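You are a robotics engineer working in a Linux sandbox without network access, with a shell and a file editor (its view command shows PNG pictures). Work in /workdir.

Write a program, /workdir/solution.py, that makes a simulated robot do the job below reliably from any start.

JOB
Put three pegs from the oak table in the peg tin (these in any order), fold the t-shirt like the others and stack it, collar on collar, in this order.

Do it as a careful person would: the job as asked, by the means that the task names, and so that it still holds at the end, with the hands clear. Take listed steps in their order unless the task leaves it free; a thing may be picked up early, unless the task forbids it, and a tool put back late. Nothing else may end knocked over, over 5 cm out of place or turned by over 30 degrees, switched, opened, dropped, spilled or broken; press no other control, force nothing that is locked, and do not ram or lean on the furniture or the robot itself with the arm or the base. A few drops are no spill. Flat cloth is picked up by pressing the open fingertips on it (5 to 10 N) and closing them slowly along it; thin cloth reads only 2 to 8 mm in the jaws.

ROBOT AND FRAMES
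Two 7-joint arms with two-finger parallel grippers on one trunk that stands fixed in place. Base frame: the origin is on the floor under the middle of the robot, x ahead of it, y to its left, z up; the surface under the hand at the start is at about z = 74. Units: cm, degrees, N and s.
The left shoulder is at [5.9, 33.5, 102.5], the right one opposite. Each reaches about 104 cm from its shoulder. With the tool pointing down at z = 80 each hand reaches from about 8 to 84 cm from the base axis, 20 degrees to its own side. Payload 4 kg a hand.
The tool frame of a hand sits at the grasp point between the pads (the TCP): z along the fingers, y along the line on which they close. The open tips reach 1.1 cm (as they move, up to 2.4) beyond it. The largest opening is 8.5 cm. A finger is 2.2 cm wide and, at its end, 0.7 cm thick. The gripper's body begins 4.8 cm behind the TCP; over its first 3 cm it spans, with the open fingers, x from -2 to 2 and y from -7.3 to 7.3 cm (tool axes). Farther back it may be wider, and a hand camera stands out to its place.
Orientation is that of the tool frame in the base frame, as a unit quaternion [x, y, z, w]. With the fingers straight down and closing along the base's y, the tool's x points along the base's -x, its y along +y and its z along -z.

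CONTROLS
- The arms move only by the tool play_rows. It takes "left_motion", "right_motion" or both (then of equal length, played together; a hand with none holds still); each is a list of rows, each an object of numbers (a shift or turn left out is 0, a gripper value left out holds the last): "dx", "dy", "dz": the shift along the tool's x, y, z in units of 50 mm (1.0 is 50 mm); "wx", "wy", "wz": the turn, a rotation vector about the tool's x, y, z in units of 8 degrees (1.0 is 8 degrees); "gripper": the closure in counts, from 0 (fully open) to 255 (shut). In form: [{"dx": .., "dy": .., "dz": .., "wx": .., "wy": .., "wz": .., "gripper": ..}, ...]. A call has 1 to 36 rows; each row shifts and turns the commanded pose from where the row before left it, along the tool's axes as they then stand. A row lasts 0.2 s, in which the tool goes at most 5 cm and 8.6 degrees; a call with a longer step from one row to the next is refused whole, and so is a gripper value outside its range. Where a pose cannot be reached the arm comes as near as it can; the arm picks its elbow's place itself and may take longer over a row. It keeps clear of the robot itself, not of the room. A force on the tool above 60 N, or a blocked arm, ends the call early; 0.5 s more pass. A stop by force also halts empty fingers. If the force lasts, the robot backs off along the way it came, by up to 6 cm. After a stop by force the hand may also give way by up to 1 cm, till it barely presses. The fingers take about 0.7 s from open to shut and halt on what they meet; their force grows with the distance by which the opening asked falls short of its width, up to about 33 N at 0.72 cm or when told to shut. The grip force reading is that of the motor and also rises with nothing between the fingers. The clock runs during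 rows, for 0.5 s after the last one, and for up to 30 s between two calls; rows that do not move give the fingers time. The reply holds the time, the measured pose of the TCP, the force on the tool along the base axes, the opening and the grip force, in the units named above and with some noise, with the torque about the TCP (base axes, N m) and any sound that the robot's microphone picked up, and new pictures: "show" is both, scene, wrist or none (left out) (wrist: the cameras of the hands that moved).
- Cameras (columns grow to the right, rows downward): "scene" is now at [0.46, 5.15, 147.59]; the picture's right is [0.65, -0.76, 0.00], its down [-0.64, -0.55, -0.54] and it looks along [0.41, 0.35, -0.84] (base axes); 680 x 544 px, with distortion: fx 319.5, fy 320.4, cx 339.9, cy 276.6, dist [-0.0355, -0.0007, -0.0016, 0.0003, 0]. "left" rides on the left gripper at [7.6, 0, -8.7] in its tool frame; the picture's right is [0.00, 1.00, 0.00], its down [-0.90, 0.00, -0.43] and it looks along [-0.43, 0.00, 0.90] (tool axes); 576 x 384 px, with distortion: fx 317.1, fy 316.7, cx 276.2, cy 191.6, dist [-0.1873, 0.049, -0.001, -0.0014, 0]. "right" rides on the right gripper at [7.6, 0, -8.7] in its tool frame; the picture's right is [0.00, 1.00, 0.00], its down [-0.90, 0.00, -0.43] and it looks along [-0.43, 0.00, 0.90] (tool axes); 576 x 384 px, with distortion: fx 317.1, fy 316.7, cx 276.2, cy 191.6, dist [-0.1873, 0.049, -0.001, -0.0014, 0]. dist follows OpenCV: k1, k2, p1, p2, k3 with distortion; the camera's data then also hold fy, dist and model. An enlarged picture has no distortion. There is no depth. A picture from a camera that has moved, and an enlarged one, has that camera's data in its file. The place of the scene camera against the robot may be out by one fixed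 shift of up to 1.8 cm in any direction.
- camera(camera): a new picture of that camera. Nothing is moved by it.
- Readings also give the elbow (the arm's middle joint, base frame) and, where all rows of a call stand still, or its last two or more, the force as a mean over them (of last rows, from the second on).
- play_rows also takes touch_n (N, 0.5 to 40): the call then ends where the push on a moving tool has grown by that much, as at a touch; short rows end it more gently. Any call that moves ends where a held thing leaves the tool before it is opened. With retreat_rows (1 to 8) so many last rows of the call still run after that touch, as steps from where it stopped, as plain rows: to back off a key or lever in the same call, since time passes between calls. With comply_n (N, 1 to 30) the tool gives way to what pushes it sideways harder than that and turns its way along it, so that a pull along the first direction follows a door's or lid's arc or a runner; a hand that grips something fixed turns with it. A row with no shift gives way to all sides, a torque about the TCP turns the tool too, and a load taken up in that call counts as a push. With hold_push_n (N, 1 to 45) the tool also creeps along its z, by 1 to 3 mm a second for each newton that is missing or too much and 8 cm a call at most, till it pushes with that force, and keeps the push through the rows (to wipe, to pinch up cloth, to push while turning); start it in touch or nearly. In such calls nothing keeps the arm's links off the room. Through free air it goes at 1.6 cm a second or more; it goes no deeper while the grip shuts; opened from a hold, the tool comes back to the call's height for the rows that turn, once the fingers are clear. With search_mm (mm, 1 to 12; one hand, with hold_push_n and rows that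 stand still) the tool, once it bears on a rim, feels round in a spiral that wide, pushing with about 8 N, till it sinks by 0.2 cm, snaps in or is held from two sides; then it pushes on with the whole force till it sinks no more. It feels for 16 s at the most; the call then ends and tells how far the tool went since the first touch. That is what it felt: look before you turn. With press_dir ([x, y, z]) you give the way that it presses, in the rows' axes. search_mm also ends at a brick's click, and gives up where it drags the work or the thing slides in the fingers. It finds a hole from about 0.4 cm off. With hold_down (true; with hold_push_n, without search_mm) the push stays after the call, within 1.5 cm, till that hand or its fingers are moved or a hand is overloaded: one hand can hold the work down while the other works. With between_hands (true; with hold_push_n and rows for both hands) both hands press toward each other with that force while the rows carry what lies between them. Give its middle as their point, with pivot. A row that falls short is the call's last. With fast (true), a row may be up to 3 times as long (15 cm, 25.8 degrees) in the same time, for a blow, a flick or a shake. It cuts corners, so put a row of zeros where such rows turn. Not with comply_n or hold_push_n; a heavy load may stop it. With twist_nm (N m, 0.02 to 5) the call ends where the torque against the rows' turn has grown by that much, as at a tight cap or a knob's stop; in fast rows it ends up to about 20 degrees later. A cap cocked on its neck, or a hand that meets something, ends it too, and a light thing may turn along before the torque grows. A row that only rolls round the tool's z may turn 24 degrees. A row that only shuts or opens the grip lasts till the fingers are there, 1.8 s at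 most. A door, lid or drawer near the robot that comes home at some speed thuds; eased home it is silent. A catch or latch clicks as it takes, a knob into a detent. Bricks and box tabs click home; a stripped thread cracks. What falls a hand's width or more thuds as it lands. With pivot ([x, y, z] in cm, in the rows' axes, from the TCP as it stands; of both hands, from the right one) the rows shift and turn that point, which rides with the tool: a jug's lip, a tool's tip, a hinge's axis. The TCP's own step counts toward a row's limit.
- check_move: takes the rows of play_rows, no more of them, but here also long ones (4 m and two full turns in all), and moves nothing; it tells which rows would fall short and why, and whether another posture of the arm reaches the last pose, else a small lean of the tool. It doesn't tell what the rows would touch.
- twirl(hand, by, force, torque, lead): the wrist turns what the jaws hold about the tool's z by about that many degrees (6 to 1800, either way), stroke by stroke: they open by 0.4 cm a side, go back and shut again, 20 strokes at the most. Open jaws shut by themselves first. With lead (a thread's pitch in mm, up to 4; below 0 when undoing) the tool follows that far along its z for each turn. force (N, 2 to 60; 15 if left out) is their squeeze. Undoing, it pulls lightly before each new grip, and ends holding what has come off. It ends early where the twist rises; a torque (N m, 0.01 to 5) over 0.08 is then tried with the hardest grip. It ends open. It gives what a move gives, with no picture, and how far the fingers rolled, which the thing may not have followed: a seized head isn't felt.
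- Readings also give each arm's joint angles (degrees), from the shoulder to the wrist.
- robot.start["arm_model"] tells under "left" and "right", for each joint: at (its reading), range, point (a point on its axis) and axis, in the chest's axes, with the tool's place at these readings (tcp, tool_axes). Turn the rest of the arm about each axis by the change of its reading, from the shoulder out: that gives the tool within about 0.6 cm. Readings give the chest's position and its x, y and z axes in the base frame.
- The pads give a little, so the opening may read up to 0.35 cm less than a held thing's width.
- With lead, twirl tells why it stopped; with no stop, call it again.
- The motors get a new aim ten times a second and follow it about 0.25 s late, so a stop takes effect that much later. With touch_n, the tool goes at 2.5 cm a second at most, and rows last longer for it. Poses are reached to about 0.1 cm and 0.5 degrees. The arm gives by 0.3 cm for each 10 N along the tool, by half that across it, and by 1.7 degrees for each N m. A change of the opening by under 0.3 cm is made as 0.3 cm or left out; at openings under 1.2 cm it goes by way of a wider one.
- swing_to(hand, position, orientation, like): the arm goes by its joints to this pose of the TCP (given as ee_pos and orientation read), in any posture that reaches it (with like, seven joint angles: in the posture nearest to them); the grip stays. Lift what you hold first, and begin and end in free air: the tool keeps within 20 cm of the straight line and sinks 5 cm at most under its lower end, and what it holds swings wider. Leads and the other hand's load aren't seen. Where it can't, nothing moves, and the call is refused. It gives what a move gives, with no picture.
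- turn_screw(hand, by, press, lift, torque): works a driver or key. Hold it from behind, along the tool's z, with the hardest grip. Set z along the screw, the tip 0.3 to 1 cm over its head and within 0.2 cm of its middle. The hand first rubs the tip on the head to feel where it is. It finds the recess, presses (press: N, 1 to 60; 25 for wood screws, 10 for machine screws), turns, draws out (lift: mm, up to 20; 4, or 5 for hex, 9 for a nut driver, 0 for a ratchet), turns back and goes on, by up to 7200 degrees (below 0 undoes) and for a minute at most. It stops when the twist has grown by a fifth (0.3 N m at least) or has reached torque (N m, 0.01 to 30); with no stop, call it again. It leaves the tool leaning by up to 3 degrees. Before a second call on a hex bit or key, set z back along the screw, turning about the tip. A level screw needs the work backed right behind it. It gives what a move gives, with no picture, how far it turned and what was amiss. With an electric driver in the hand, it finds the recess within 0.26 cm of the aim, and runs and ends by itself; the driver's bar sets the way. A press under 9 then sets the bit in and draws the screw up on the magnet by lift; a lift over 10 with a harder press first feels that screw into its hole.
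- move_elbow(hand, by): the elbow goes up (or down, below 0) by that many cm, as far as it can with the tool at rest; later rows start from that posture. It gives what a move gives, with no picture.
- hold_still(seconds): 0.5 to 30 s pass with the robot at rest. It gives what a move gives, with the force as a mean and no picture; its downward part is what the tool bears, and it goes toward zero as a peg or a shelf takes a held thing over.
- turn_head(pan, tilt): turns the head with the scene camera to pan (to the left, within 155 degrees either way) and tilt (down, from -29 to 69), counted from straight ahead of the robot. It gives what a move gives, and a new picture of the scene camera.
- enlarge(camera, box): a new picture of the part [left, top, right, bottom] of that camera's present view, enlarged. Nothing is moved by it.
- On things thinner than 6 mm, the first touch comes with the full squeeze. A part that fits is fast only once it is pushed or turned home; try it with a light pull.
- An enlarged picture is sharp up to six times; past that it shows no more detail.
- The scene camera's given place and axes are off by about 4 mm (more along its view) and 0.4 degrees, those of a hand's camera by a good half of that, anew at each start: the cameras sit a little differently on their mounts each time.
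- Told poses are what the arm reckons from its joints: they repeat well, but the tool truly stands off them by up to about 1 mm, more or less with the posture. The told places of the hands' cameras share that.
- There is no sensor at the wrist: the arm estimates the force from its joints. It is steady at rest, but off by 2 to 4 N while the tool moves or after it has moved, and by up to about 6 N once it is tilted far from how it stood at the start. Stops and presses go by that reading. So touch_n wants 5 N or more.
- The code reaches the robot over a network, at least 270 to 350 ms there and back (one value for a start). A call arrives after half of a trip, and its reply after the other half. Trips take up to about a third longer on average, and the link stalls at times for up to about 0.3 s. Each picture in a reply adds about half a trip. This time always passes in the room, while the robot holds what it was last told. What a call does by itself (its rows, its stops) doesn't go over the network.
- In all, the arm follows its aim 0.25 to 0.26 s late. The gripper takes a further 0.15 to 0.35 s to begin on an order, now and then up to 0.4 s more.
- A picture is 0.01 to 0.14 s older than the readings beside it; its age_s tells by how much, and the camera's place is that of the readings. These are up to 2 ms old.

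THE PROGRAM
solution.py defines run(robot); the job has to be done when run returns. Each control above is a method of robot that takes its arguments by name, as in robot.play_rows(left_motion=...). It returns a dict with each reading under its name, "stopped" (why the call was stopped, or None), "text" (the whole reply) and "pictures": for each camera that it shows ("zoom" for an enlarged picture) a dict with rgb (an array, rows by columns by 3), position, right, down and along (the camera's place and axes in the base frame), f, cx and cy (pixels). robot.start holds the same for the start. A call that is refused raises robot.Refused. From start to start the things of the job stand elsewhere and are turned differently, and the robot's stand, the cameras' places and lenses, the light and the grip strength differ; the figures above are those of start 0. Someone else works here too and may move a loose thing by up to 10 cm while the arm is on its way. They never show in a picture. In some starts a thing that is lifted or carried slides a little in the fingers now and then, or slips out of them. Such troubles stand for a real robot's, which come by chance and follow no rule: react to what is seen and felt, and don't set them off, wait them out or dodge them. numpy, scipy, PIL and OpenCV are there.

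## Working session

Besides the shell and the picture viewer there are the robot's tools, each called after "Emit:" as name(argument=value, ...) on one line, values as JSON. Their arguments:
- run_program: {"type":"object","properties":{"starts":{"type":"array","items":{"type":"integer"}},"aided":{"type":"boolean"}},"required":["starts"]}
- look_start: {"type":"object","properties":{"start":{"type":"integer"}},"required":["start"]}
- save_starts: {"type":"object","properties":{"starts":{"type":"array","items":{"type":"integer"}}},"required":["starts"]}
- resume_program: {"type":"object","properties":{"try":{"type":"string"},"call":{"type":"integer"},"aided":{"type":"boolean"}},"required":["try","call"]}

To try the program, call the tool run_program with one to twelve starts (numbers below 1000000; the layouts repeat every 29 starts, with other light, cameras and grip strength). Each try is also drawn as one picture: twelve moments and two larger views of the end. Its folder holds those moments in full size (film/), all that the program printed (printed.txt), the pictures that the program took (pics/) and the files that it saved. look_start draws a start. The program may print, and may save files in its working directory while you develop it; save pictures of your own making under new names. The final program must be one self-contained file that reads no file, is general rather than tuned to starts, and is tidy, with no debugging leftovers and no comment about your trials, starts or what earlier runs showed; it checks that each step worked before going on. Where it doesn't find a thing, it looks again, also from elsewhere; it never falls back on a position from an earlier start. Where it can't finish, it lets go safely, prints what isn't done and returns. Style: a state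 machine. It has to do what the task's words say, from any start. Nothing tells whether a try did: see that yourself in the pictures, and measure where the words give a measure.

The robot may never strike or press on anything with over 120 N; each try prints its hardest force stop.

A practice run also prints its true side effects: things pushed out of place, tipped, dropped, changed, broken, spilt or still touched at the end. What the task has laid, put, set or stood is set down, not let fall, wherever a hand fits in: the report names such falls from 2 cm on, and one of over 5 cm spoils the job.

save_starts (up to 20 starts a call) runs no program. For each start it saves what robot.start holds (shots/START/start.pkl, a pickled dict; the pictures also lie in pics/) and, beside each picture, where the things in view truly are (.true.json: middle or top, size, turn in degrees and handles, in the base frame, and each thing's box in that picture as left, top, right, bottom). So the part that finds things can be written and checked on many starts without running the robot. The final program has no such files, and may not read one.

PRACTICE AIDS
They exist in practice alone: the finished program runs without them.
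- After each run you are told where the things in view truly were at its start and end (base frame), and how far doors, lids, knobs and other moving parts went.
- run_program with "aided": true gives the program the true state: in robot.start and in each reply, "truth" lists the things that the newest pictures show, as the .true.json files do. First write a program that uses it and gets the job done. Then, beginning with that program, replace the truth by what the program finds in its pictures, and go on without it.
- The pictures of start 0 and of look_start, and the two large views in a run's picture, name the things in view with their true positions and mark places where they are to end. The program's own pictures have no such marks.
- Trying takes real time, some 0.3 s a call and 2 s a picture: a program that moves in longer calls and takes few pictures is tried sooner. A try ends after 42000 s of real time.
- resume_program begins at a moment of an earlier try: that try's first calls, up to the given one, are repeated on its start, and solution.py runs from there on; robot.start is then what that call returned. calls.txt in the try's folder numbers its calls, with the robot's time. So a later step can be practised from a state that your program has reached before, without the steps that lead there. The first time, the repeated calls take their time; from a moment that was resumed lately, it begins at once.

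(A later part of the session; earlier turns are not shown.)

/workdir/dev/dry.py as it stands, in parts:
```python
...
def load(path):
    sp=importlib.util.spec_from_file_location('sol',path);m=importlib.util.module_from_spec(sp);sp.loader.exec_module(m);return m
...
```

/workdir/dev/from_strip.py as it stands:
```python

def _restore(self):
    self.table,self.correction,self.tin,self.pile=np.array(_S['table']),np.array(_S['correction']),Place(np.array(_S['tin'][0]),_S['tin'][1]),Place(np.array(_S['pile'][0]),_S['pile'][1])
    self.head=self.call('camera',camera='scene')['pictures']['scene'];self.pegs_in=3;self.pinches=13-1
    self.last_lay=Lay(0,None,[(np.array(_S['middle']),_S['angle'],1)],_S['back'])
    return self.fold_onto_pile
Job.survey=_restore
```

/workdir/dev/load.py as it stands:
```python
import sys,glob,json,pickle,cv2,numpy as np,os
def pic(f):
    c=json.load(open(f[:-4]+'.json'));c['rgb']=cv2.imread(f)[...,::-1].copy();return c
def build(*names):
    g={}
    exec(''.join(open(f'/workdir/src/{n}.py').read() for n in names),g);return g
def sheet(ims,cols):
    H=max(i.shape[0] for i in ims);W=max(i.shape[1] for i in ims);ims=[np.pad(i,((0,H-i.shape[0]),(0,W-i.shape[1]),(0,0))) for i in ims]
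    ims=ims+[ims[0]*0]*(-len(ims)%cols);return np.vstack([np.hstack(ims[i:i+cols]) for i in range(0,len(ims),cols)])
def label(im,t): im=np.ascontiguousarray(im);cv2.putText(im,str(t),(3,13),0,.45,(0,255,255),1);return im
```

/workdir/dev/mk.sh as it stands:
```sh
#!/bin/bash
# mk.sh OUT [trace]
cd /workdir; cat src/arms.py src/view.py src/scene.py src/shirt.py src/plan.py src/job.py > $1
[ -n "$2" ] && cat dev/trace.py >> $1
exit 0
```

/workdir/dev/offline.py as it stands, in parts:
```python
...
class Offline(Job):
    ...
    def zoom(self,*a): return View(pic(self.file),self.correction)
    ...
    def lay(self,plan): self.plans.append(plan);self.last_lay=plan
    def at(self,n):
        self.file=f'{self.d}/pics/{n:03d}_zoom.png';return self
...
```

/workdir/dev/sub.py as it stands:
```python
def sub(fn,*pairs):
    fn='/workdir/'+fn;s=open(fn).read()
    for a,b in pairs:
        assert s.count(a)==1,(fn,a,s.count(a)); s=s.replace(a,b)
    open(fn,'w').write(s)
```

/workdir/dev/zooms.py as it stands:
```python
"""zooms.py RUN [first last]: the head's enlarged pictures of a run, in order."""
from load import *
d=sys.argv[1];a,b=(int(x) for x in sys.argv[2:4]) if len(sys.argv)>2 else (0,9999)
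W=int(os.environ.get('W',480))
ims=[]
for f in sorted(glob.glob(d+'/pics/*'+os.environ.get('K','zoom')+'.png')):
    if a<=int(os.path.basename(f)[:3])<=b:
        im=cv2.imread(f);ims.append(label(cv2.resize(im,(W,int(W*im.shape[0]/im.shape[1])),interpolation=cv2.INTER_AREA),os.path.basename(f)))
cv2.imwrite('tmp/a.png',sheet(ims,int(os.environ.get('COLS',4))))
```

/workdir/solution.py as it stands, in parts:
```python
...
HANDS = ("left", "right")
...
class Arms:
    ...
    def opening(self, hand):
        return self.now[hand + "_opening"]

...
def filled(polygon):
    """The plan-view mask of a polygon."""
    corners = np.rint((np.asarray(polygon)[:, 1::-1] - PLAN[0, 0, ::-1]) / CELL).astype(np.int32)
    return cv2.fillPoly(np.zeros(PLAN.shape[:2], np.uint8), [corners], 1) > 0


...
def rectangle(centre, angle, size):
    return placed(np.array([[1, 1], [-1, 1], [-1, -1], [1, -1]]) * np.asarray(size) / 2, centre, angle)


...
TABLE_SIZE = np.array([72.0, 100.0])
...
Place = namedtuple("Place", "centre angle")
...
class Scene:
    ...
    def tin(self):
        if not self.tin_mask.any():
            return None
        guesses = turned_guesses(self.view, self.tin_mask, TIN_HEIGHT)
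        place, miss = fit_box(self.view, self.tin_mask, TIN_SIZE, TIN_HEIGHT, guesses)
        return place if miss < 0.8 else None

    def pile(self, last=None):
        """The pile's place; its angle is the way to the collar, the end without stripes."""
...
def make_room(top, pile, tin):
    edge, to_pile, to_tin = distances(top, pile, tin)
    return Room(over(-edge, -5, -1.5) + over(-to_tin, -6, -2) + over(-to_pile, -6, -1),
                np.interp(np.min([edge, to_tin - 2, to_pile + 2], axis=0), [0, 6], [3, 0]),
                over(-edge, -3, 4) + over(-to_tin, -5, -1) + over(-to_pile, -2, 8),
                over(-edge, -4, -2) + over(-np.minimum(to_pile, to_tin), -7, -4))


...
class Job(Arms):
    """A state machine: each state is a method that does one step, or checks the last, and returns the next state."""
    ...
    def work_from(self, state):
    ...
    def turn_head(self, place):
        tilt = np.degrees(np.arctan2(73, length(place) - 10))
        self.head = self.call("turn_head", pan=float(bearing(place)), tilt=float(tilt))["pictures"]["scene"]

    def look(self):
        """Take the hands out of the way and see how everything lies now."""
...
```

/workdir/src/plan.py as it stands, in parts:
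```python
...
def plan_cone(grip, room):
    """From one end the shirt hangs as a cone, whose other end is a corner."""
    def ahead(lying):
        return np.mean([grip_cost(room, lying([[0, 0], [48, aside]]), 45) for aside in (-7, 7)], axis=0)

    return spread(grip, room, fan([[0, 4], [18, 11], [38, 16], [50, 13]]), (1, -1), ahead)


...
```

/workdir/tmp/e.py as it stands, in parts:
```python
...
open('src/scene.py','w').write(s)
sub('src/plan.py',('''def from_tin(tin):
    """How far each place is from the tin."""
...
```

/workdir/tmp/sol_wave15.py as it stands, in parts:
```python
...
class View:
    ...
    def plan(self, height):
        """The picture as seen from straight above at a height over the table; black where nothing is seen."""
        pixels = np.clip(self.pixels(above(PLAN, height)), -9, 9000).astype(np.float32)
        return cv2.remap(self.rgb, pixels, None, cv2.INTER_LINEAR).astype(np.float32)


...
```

```bash
cd /workdir; R="$(ls -d runs/029_* runs/030_* runs/031_* runs/032_*)"; time N=1 OUT=tmp/h0.pkl python3 dev/hangs.py $R 2>&1 | head -1; cp src/plan.py tmp/plan_before.py; cat > tmp/e3.py <<'EOF'
import sys; sys.path.insert(0,'dev')
from sub import sub
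sub('src/plan.py',
('''    """From one end the shirt hangs as a cone, whose other end is a corner."""''',
 '''    """From one end the shirt hangs as a cone, whose other end is a corner. Should it slip, it is over the table."""'''),
('''[38, 16], [50, 13]]), (1, -1), ahead)''','''[38, 16], [50, 13]]), (1, -1), ahead, corners=[[54, 0]])'''))
EOF
python3 tmp/e3.py; time N=1 OUT=tmp/h1.pkl python3 dev/hangs.py $R 2>&1 | head -1; python3 - <<'EOF'
import pickle
a,b=(pickle.load(open('/workdir/tmp/h%d.pkl'%i,'rb')) for i in (0,1))
for x,y in zip(a,b):
    if abs(x[4]-y[4])>.1 or y[4]<6: print(x[0],'cost %.1f -> %.1f  edge %.1f -> %.1f'%(x[3],y[3],x[4],y[4]),x[5],x[6],y[5],y[6])
EOF
```

```text
cone 46 cost [0.1 0.1 0.2] edge [-1.  1.  3.  6. 14.] share <8: 0.57  <2: 0.17
cone 46 cost [0.1 0.1 0.2] edge [ 6.  6.  7. 11. 13.] share <8: 0.43  <2: 0.00
320 cost 0.2 -> 0.2  edge 11.6 -> 12.1 [65. 26.] -118 [66. 26.] -118
321 cost 0.1 -> 0.1  edge 27.6 -> 11.1 [35.  8.] -73 [ 61. -33.] 117
334 cost 0.1 -> 0.1  edge 3.6 -> 6.6 [39. -1.] 70 [41. -2.] 65
336 cost 0.1 -> 0.2  edge 1.6 -> 14.9 [39. -2.] 75 [55. 46.] -105
337 cost 0.1 -> 0.1  edge 4.1 -> 13.1 [40. 10.] 294 [ 61. -37.] 119
339 cost 0.1 -> 0.1  edge 13.6 -> 12.6 [54. 45.] -110 [57. 45.] -115
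340 cost 0.2 -> 0.2  edge 13.9 -> 11.6 [57. 40.] -112 [59. 40.] -117
343 cost 0.3 -> 0.3  edge 5.1 -> 8.1 [34. -1.] 53 [30. -1.] 48
344 cost 0.2 -> 0.2  edge 13.4 -> 12.9 [ 66. -20.] 124 [ 65. -20.] 124
346 cost 0.1 -> 0.1  edge -1.1 -> 6.6 [45. 10.] 89 [34.  8.] 64
347 cost 0.1 -> 0.1  edge 3.4 -> 6.4 [38.  8.] 73 [36.  6.] 68
328 cost 0.1 -> 0.1  edge 18.4 -> 17.4 [ 40. -49.] 88 [ 39. -49.] 88
332 cost 0.1 -> 0.2  edge -0.6 -> 6.1 [44. -2.] 84 [46. -7.] 74
335 cost 0.2 -> 0.2  edge 0.9 -> 20.6 [42. -6.] 78 [59. 41.] -107
345 cost 0.1 -> 0.1  edge 3.6 -> 6.4 [41. 20.] 91 [45. 18.] 96
353 cost 0.1 -> 0.1  edge 6.1 -> 11.1 [41. 18.] 88 [46. 13.] 93
358 cost 0.1 -> 0.1  edge 4.9 -> 7.4 [46.  9.] 82 [49.  6.] 87
366 cost 0.1 -> 0.1  edge 3.4 -> 12.4 [40. 10.] 295 [ 65. -36.] 125
370 cost 0.4 -> 0.4  edge 16.1 -> 6.4 [61. 50.] -102 [41.  4.] 58
377 cost 0.1 -> 0.1  edge 5.1 -> 7.9 [35. 20.] 82 [34. 19.] 72
378 cost 0.2 -> 0.2  edge 13.4 -> 11.1 [ 61. -34.] 111 [ 62. -29.] 111
379 cost 0.1 -> 0.1  edge 9.9 -> 11.6 [ 54. -34.] 108 [ 58. -34.] 113
383 cost 0.2 -> 0.1  edge 6.1 -> 7.6 [57.  8.] 92 [53.  7.] 87
387 cost 0.1 -> 0.1  edge 5.6 -> 6.6 [42.  8.] 77 [41.  8.] 77
392 cost 0.1 -> 0.1  edge 2.9 -> 6.4 [38. -2.] 74 [41. -2.] 64
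399 cost 0.3 -> 0.4  edge 0.1 -> 7.1 [43.  4.] 78 [41.  4.] 58
400 cost 0.1 -> 0.1  edge 22.4 -> 16.9 [44. -2.] 70 [49.  1.] 80
405 cost 0.1 -> 0.1  edge 4.9 -> 7.4 [40.  6.] 72 [41.  4.] 72
411 cost 0.1 -> 0.1  edge 5.1 -> 6.6 [38. 19.] 87 [37. 18.] 82
435 cost 0.1 -> 0.2  edge 3.6 -> 7.1 [34. 19.] 84 [34. 19.] 69
436 cost 0.1 -> 0.2  edge 27.6 -> 13.9 [40. 10.] -68 [ 54. -34.] 102
437 cost 0.1 -> 0.2  edge 11.1 -> 11.4 [ 59. -32.] 118 [ 52. -34.] 108
438 cost 0.1 -> 0.1  edge 16.4 -> 12.1 [47. 61.] -94 [40.  8.] 81
439 cost 0.1 -> 0.1  edge 0.6 -> 13.6 [36.  5.] 79 [54. 52.] -106
440 cost 0.1 -> 0.2  edge 18.6 -> 18.4 [40. 64.] -88 [35. 72.] -83
441 cost 0.1 -> 0.2  edge -0.6 -> 6.4 [50. 13.] 87 [54.  6.] 87
442 cost 0.2 -> 0.2  edge 14.6 -> 13.6 [51. 44.] -105 [54. 44.] -110
443 cost 0.1 -> 0.1  edge 2.6 -> 6.4 [41. -2.] 76 [41. -4.] 71
446 cost 0.2 -> 0.2  edge 1.6 -> 7.4 [41. -2.] 77 [38. -5.] 67
real	0m54.817s
user	1m43.169s
sys	0m2.780s

real	0m55.385s
user	1m43.574s
sys	0m2.565s
```

```bash
cd /workdir; for d in runs/03[345]_start440; do echo == $d; ls $d; cat $d/printed.txt | cut -c1-260 | head -30; tail -3 $d/calls.txt; done; ls -t tmp | head -20; cat dev/mkres.py
```

```text
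== runs/033_start440
calls.txt
film
film.png
pics
printed.txt
solution.py
left_ee_pos [62.07, 66.6, 85.31]
right_ee_pos [26.87, 28.63, 85.83]
left_opening 3.04
right_opening 3.0
83 217.0 s hold_still
84 217.3 s camera
85 217.8 s camera
== runs/034_start440
calls.txt
film
film.png
pics
printed.txt
solution.py
left_ee_pos [91.37, 35.28, 116.05]
right_ee_pos [54.44, -1.61, 117.06]
left_opening 0.32
right_opening 0.0
82 211.4 s hold_still
83 211.8 s camera
84 212.3 s camera
== runs/035_start440
calls.txt
film
film.png
pics
printed.txt
solution.py
left_ee_pos [88.55, 32.84, 116.27]
right_ee_pos [56.94, 0.86, 116.74]
left_opening 0.32
right_opening 0.56
81 208.7 s hold_still
82 209.0 s camera
83 209.5 s camera
h1.pkl
e3.py
plan_before.py
h0.pkl
e2.py
a.png
b.png
e1.py
hangs.pkl
stackings.pkl
peek.py
o.py
sol_wave15.py
cand.py
ends.png
pilehist2.py
endhead.py
pilehist.py
w14_true.png
w14.png
"""mkres.py RUN [python lines]: solution.py that goes on from the look at the strip; prints the call to resume from."""
import sys,re,ast,pickle,os,numpy as np
d=sys.argv[1];L=open(d+'/log.txt').read().split('\n')
i=max(k for k,l in enumerate(L) if l=='== fold_onto_pile');lay=ast.literal_eval([l for l in L[:i] if l.startswith('== lay (')][-1][7:])
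n=int(next(re.match(r'#(\d+)',l)[1] for l in L[i:] if re.match(r'#\d+ enlarge',l)))
j=pickle.load(open(f'{d}/st{n:03d}.pkl','rb'))['job'];f=lambda a:np.asarray(a,float).tolist()
S=dict(table=f(j['table']),correction=f(j['correction']),tin=(f(j['tin'][0]),f(j['tin'][1])),pile=(f(j['pile'][0]),f(j['pile'][1])),middle=lay[3][0],angle=lay[3][1],back=lay[5])
os.system('dev/mk.sh solution.py 1')
open('solution.py','a').write(f'\n_S={S}\n'+open('dev/from_strip.py').read()+'\n'.join(sys.argv[2:])+'\n');print('call',n-1)
```

```bash
cd /workdir; cat > tmp/mk440.py <<'EOF'
import sys; sys.path.insert(0,'dev')
from offline import *
d='runs/032_start440'
Z=sorted(int(os.path.basename(f)[:3]) for f in glob.glob(d+'/pics/*zoom.png'));print(Z[:20])
j=Offline(d);j.at(Z[7]);j.look();f=lambda a:np.asarray(a,float).round(2).tolist()
S=dict(table=f(j.table),tin=(f(j.tin[0]),f(j.tin[1])),pile=(f(j.pile[0]),f(j.pile[1])));print(S)
os.system('dev/mk.sh solution.py')
open('solution.py','a').write(f'''
_S={S}
def run(robot):
    job=Job(robot);job.table=np.array(_S['table']);job.tin=Place(np.array(_S['tin'][0]),_S['tin'][1]);job.pile=Place(np.array(_S['pile'][0]),_S['pile'][1])
    job.room=make_room(filled(rectangle(job.table,0.0,TABLE_SIZE)),job.pile,job.tin);job.holding=HANDS;job.pegs_in=3
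    job.turn_head(job.table);print([job.opening(h) for h in HANDS])
    def stretched(): job.lay(None)
    global MOST_PINCHES
    MOST_PINCHES=2
    job.work_from(stretched);job.look()
''')
EOF
python3 tmp/mk440.py; tail -12 solution.py; sed -n 76,84p runs/032_start440/calls.txt
```

```text
[7, 10, 11, 15, 34, 53, 71, 72, 79, 80, 92, 106, 111, 113, 114, 118, 119, 125, 126, 131]
{'table': [59.0, 28.25], 'tin': ([36.84, 1.71], 91.24), 'pile': ([67.33, 2.4], -14.26)}
def run(robot):
    Job(robot).run()

_S={'table': [59.0, 28.25], 'tin': ([36.84, 1.71], 91.24), 'pile': ([67.33, 2.4], -14.26)}
def run(robot):
    job=Job(robot);job.table=np.array(_S['table']);job.tin=Place(np.array(_S['tin'][0]),_S['tin'][1]);job.pile=Place(np.array(_S['pile'][0]),_S['pile'][1])
    job.room=make_room(filled(rectangle(job.table,0.0,TABLE_SIZE)),job.pile,job.tin);job.holding=HANDS;job.pegs_in=3
    job.turn_head(job.table);print([job.opening(h) for h in HANDS])
    def stretched(): job.lay(None)
    global MOST_PINCHES
    MOST_PINCHES=2
    job.work_from(stretched);job.look()
76 206.0 s play_rows
77 211.6 s play_rows
78 213.8 s play_rows
79 219.5 s play_rows
80 219.8 s enlarge
81 222.0 s swing_to
82 223.8 s swing_to
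83 225.4 s turn_head
84 227.4 s turn_head
```

```bash
cd /workdir; sed -n 66,80p runs/032_start440/calls.txt; echo; head -3 runs/034_start440/calls.txt; tail -14 runs/034_start440/calls.txt; cat tmp/peek.py; ls runs/034_start440/pics
```

```text
66 179.4 s play_rows
67 181.1 s play_rows
68 184.4 s play_rows
69 184.8 s enlarge
70 191.1 s play_rows
71 193.3 s play_rows
72 195.4 s play_rows
73 196.4 s play_rows
74 199.1 s play_rows
75 203.2 s play_rows
76 206.0 s play_rows
77 211.6 s play_rows
78 213.8 s play_rows
79 219.5 s play_rows
80 219.8 s enlarge

1 7.9 s swing_to
2 15.7 s swing_to
3 17.4 s turn_head
71 193.3 s play_rows
72 195.4 s play_rows
73 196.4 s play_rows
74 199.1 s play_rows
75 203.2 s play_rows
76 206.0 s play_rows
77 206.3 s enlarge
78 207.8 s hold_still
79 208.1 s enlarge
80 209.6 s hold_still
81 210.0 s enlarge
82 211.4 s hold_still
83 211.8 s camera
84 212.3 s camera
def run(robot):
    for k in ("left_ee_pos", "right_ee_pos", "left_opening", "right_opening"):
        print(k, robot.start.get(k))
    for _ in range(3):
        robot.enlarge(camera="scene", box=[60, 60, 560, 460])
        robot.hold_still(seconds=0.5)
    robot.camera(camera="left")
    robot.camera(camera="right")
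103_zoom.json
103_zoom.png
105_zoom.json
105_zoom.png
107_zoom.json
107_zoom.png
109_left.json
109_left.png
110_right.json
110_right.png
```

Emit:
resume_program(try="runs/032_start440", call=76)

```text
start 440: the program ran to its end; ended at 305 s after 41 calls; force stops 0; side effects: none; picture: runs/036_start440/film.png
truly, at the start (base frame, cm): peg middle [66.6, 24.8, 74.8], turned 165.0 degrees; dolly tin top [35.5, 0.9, 74.4], turned -88.0 degrees; peg middle [38.9, 33.3, 74.8], turned 112.0 degrees; peg middle [29.4, 48.8, 74.8], turned -95.0 degrees; white t-shirt middle [50.5, 38.8, 77.3], its own corners (two of the hem, then the upper outer ends) [[47.5, 39.7, 77.3], [50.2, 35.4, 74.1], [53.0, 44.8, 74.1], [55.0, 27.5, 74.1]], the middle of its top edge [55.6, 36.7, 74.1], 18% lying open; peg tin middle [35.5, 0.9, 76.2], turned -88.0 degrees; folded white t-shirt middle [66.1, 1.9, 77.1], turned -109.0 degrees; folded white t-shirt middle [67.1, 2.0, 75.0], turned -112.0 degrees
truly, at the end (base frame, cm): peg middle [38.5, 1.4, 75.2], turned 98.0 degrees; dolly tin top [35.9, 1.0, 74.4], turned -88.0 degrees; peg middle [33.7, 1.3, 75.2], turned 88.0 degrees; peg middle [36.2, 0.7, 75.2], turned 93.0 degrees; white t-shirt middle [40.6, 43.5, 75.4], its own corners (two of the hem, then the upper outer ends) [[38.8, 58.8, 74.2], [45.7, 42.3, 74.1], [47.7, 14.9, 74.2], [29.5, 58.5, 74.1]], the middle of its top edge [40.6, 39.9, 75.1], 38% lying open
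[0.32, 0.0]
stretched: a hand has lost the cloth
unfold: a pinch took too little cloth
unfold: a pinch took too little cloth
```

View /workdir/runs/036_start440/film.png

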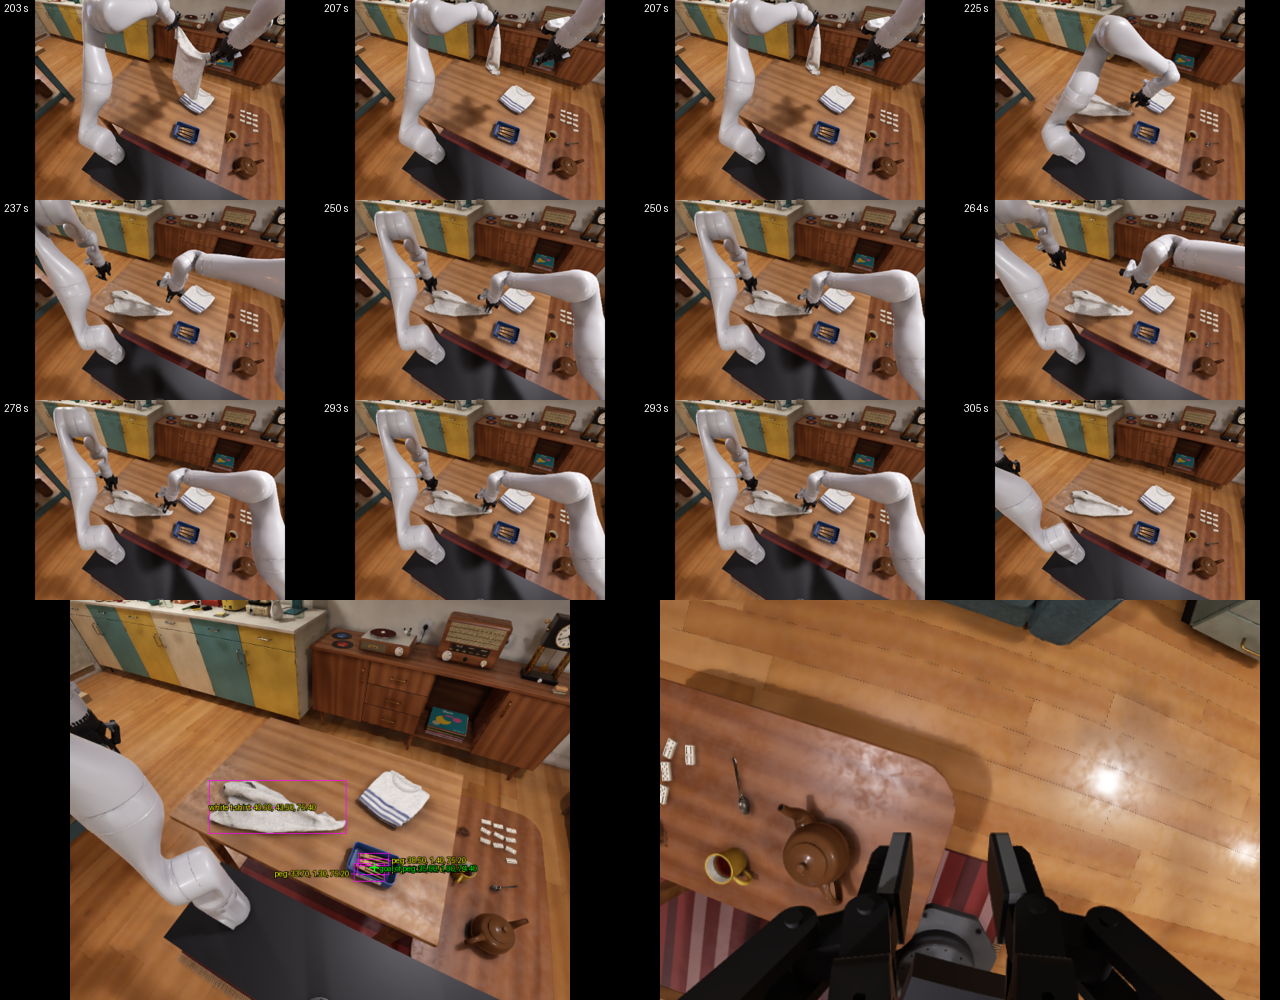

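```bash
cd /workdir; W=600 COLS=3 python3 dev/zooms.py runs/036_start440 100 2000
```

```text
(no output)
```

View /workdir/tmp/a.png

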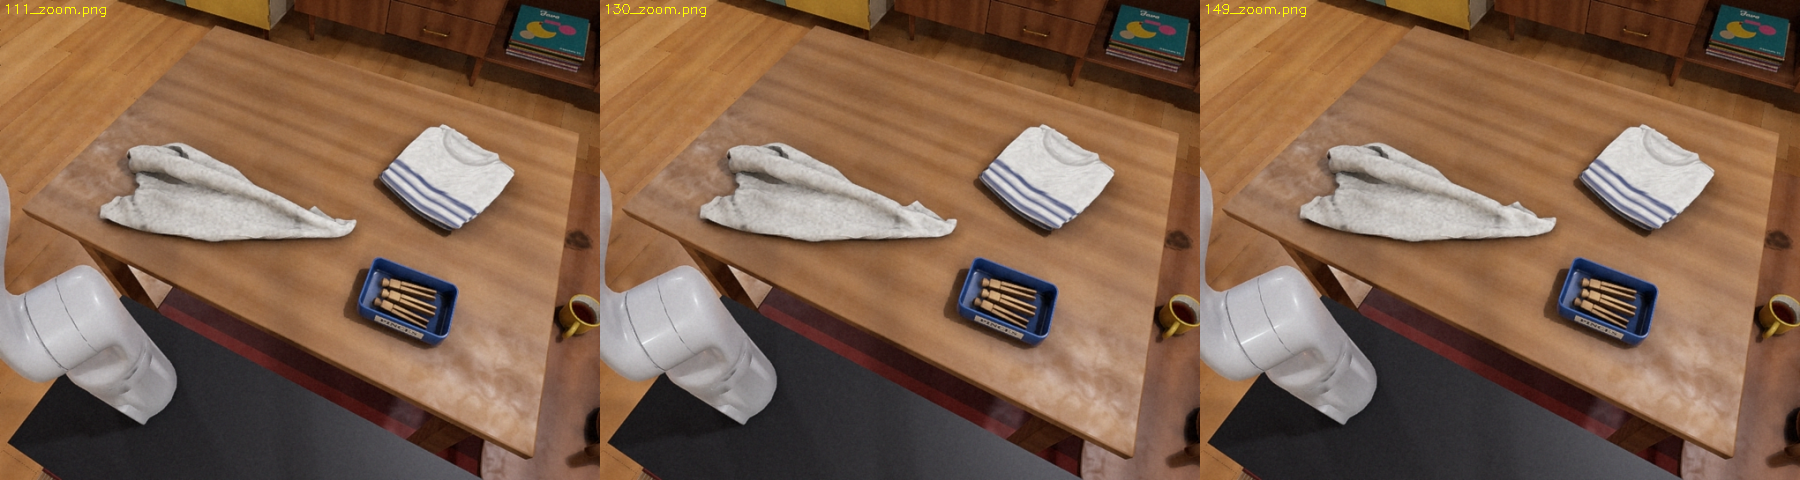

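```bash
cd /workdir; dev/mk.sh solution.py; cp solution.py tmp/sol_wave16.py; mkdir -p old16; cp src/*.py old16/; python3 -m pyflakes solution.py 2>&1 | head; python3 -c "
import ast;ast.parse(open('solution.py').read());print('ok')"; awk 'length>120' solution.py; diff tmp/sol_wave15.py solution.py; cat dev/dry.py | head -40
```

```text
python3.13: No module named pyflakes
ok
704,705c704,705
<     def overhangs(self, pile):
<         """How far the cloth on the pile stands out past each of its four edges, in a picture from straight above it."""
---
>     def stack_mask(self, pile):
>         """The cloth on the pile, without the table's shine beside it, in a picture from straight above it."""
709,710c709,714
<         eye, piece = self.view.position, opened(piece & (self.blue > 0.7 * np.median(self.blue[piece])), 0.7)
<         edge = eye[:2] + (outline(piece) - eye[:2]) * (1 - (PILE_HEIGHT + 1) / (eye[2] - TABLE))
---
>         return opened(piece & (self.blue > 0.7 * np.median(self.blue[piece])), 0.7)
> 
>     def overhangs(self, pile):
>         """How far the cloth on the pile stands out past each of its four edges."""
>         eye = self.view.position
>         edge = eye[:2] + (outline(self.stack_mask(pile)) - eye[:2]) * (1 - (PILE_HEIGHT + 1) / (eye[2] - TABLE))
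713a718,724
>     def lower_half_showing(self, pile):
>         """How far in from the stacked shirt's sides the stripes of its lower half show beside the plain chest."""
>         piece, band = self.stack_mask(pile), rectangle(pile.centre + 3.5 * heading(pile.angle), pile.angle, (7, 30))
>         chest = piece & filled(self.on_pile(band))
>         stripes = (self.blue > np.median(self.blue[chest]) + 0.1) & (self.light < 0.8 * np.median(self.light[chest]))
>         return depth(piece)[ndimage.binary_opening(chest & stripes, np.ones((2, 2)))].max(initial=0)
> 
1115c1126
<     """From one end the shirt hangs as a cone, whose other end is a corner."""
---
>     """From one end the shirt hangs as a cone, whose other end is a corner. Should it slip, it is over the table."""
1119c1130
<     return spread(grip, room, fan([[0, 4], [18, 11], [38, 16], [50, 13]]), (1, -1), ahead)
---
>     return spread(grip, room, fan([[0, 4], [18, 11], [38, 16], [50, 13]]), (1, -1), ahead, corners=[[54, 0]])
1169c1180
< TWO_LAYERS, FOUR_LAYERS = 0.2, 0.52  # the least that the jaws read with so many layers of the cloth in them
---
> ONE_LAYER, TWO_LAYERS, FOUR_LAYERS = 0.08, 0.2, 0.52  # the least that the jaws read with so much cloth in them
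1172c1183,1184
< MOST_STEPS, MOST_PEG_TRIES, MOST_PINCHES = 150, 16, 60
---
> MOST_SHOWING = 1.1  # of the lower half, beside the upper half of a shirt that counts as square
> MOST_STEPS, MOST_PEG_TRIES, MOST_PINCHES, MOST_SEARCHES = 200, 16, 90, 4
1203c1215
<         self.pinches = self.misses = self.pairs = self.hangs = self.tin_misses = self.slides = 0
---
>         self.pinches = self.misses = self.pairs = self.hangs = self.tin_misses = self.slides = self.searches = 0
1602a1615,1616
>         if min(map(self.opening, self.holding)) < ONE_LAYER:
>             raise Trouble("a hand has lost the cloth")
1773c1787
<         """See that the shirt is smooth and keeps to the pile's edges and to its size. If not, it is folded anew.
---
>         """See that the shirt is smooth and square, and keeps to the pile's edges and size. If not, it is folded anew.
1777c1791,1792
<         overhangs = self.pile_from_above().overhangs(self.target)
---
>         top = self.pile_from_above()
>         overhangs, showing = top.overhangs(self.target), top.lower_half_showing(self.target)
1781c1796,1797
<         self.stacked = overhangs.max() < allowed and overhangs.sum(axis=0).max() < 2.5 and waves < HIGHEST_WAVES
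---
>         fitting = overhangs.max() < allowed and overhangs.sum(axis=0).max() < 2.5
>         self.stacked = fitting and waves < HIGHEST_WAVES and showing < MOST_SHOWING
1784c1800,1801
<         print(f"The shirt stands out past the pile by {overhangs.max():.1f} cm, and has waves of {waves:.1f} cm.")
---
>         print(f"The shirt stands out past the pile by {overhangs.max():.1f} cm, has waves of {waves:.1f} cm",
>               f"and shows {showing:.1f} cm of its lower half.")
1803a1821,1823
>             self.searches += 1
>             if self.searches > MOST_SEARCHES:
>                 return None
1820,1821c1840,1841
<         hand = max(self.holding, key=lambda name: (self.opening(name) > 0.08, name == "left"))
<         if self.opening(hand) < 0.08 or self.tip(hand)[2] < TABLE + 8:
---
>         hand = max(self.holding, key=lambda name: (self.opening(name) >= ONE_LAYER, name == "left"))
>         if self.opening(hand) < ONE_LAYER or self.tip(hand)[2] < TABLE + 8:
"""dry.py STARTS: run tmp/sol.py on the stand-in."""
import sys,os,time,importlib.util,traceback,shutil
sys.path.insert(0,'/workdir/dev')
from fake import *
from cam import Cam
def load(path):
    sp=importlib.util.spec_from_file_location('sol',path);m=importlib.util.module_from_spec(sp);sp.loader.exec_module(m);return m
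def verdict(f):
    R=rotv([0,0,np.radians(f.pile[1])]);l=(f.X()-[*f.pile[0],78.1])@R;lo,hi=l.min(0),l.max(0)
    T=rotv([0,0,np.radians(f.tin[1])]);n=sum((abs(((q['p']-[*f.tin[0],0])@T)[:2])<[4,4.5]).all() for q in f.pegs)
    return f"pegs {n} x {lo[0]:.1f}..{hi[0]:.1f} y {lo[1]:.1f}..{hi[1]:.1f} z {lo[2]:.1f}..{hi[2]:.1f} neck {l[f.c.keys[4]].round(1)}"
def one(start):
    d=f'/workdir/tmp/dry{start}';shutil.rmtree(d,ignore_errors=True);os.makedirs(d);t=time.time();f=Fake(start,start//29,**eval(os.environ.get('PAR','{}')));f.cam=Cam(f);os.chdir(d)
    try: load('/workdir/tmp/sol.py').run(f)
    except Exception: traceback.print_exc()
    print(start,'t',round(f.t),'active',round(f.active),'real',round(time.time()-t),'shift',f.cam.shift.round(1),verdict(f),f.notes[:8],flush=True)
    if f.film: cv2.imwrite('film.png',sheet(f.film,6))
if __name__=='__main__':
    from multiprocessing import Pool
    Pool(2).map(one,list(map(int,sys.argv[1:])),1)
```

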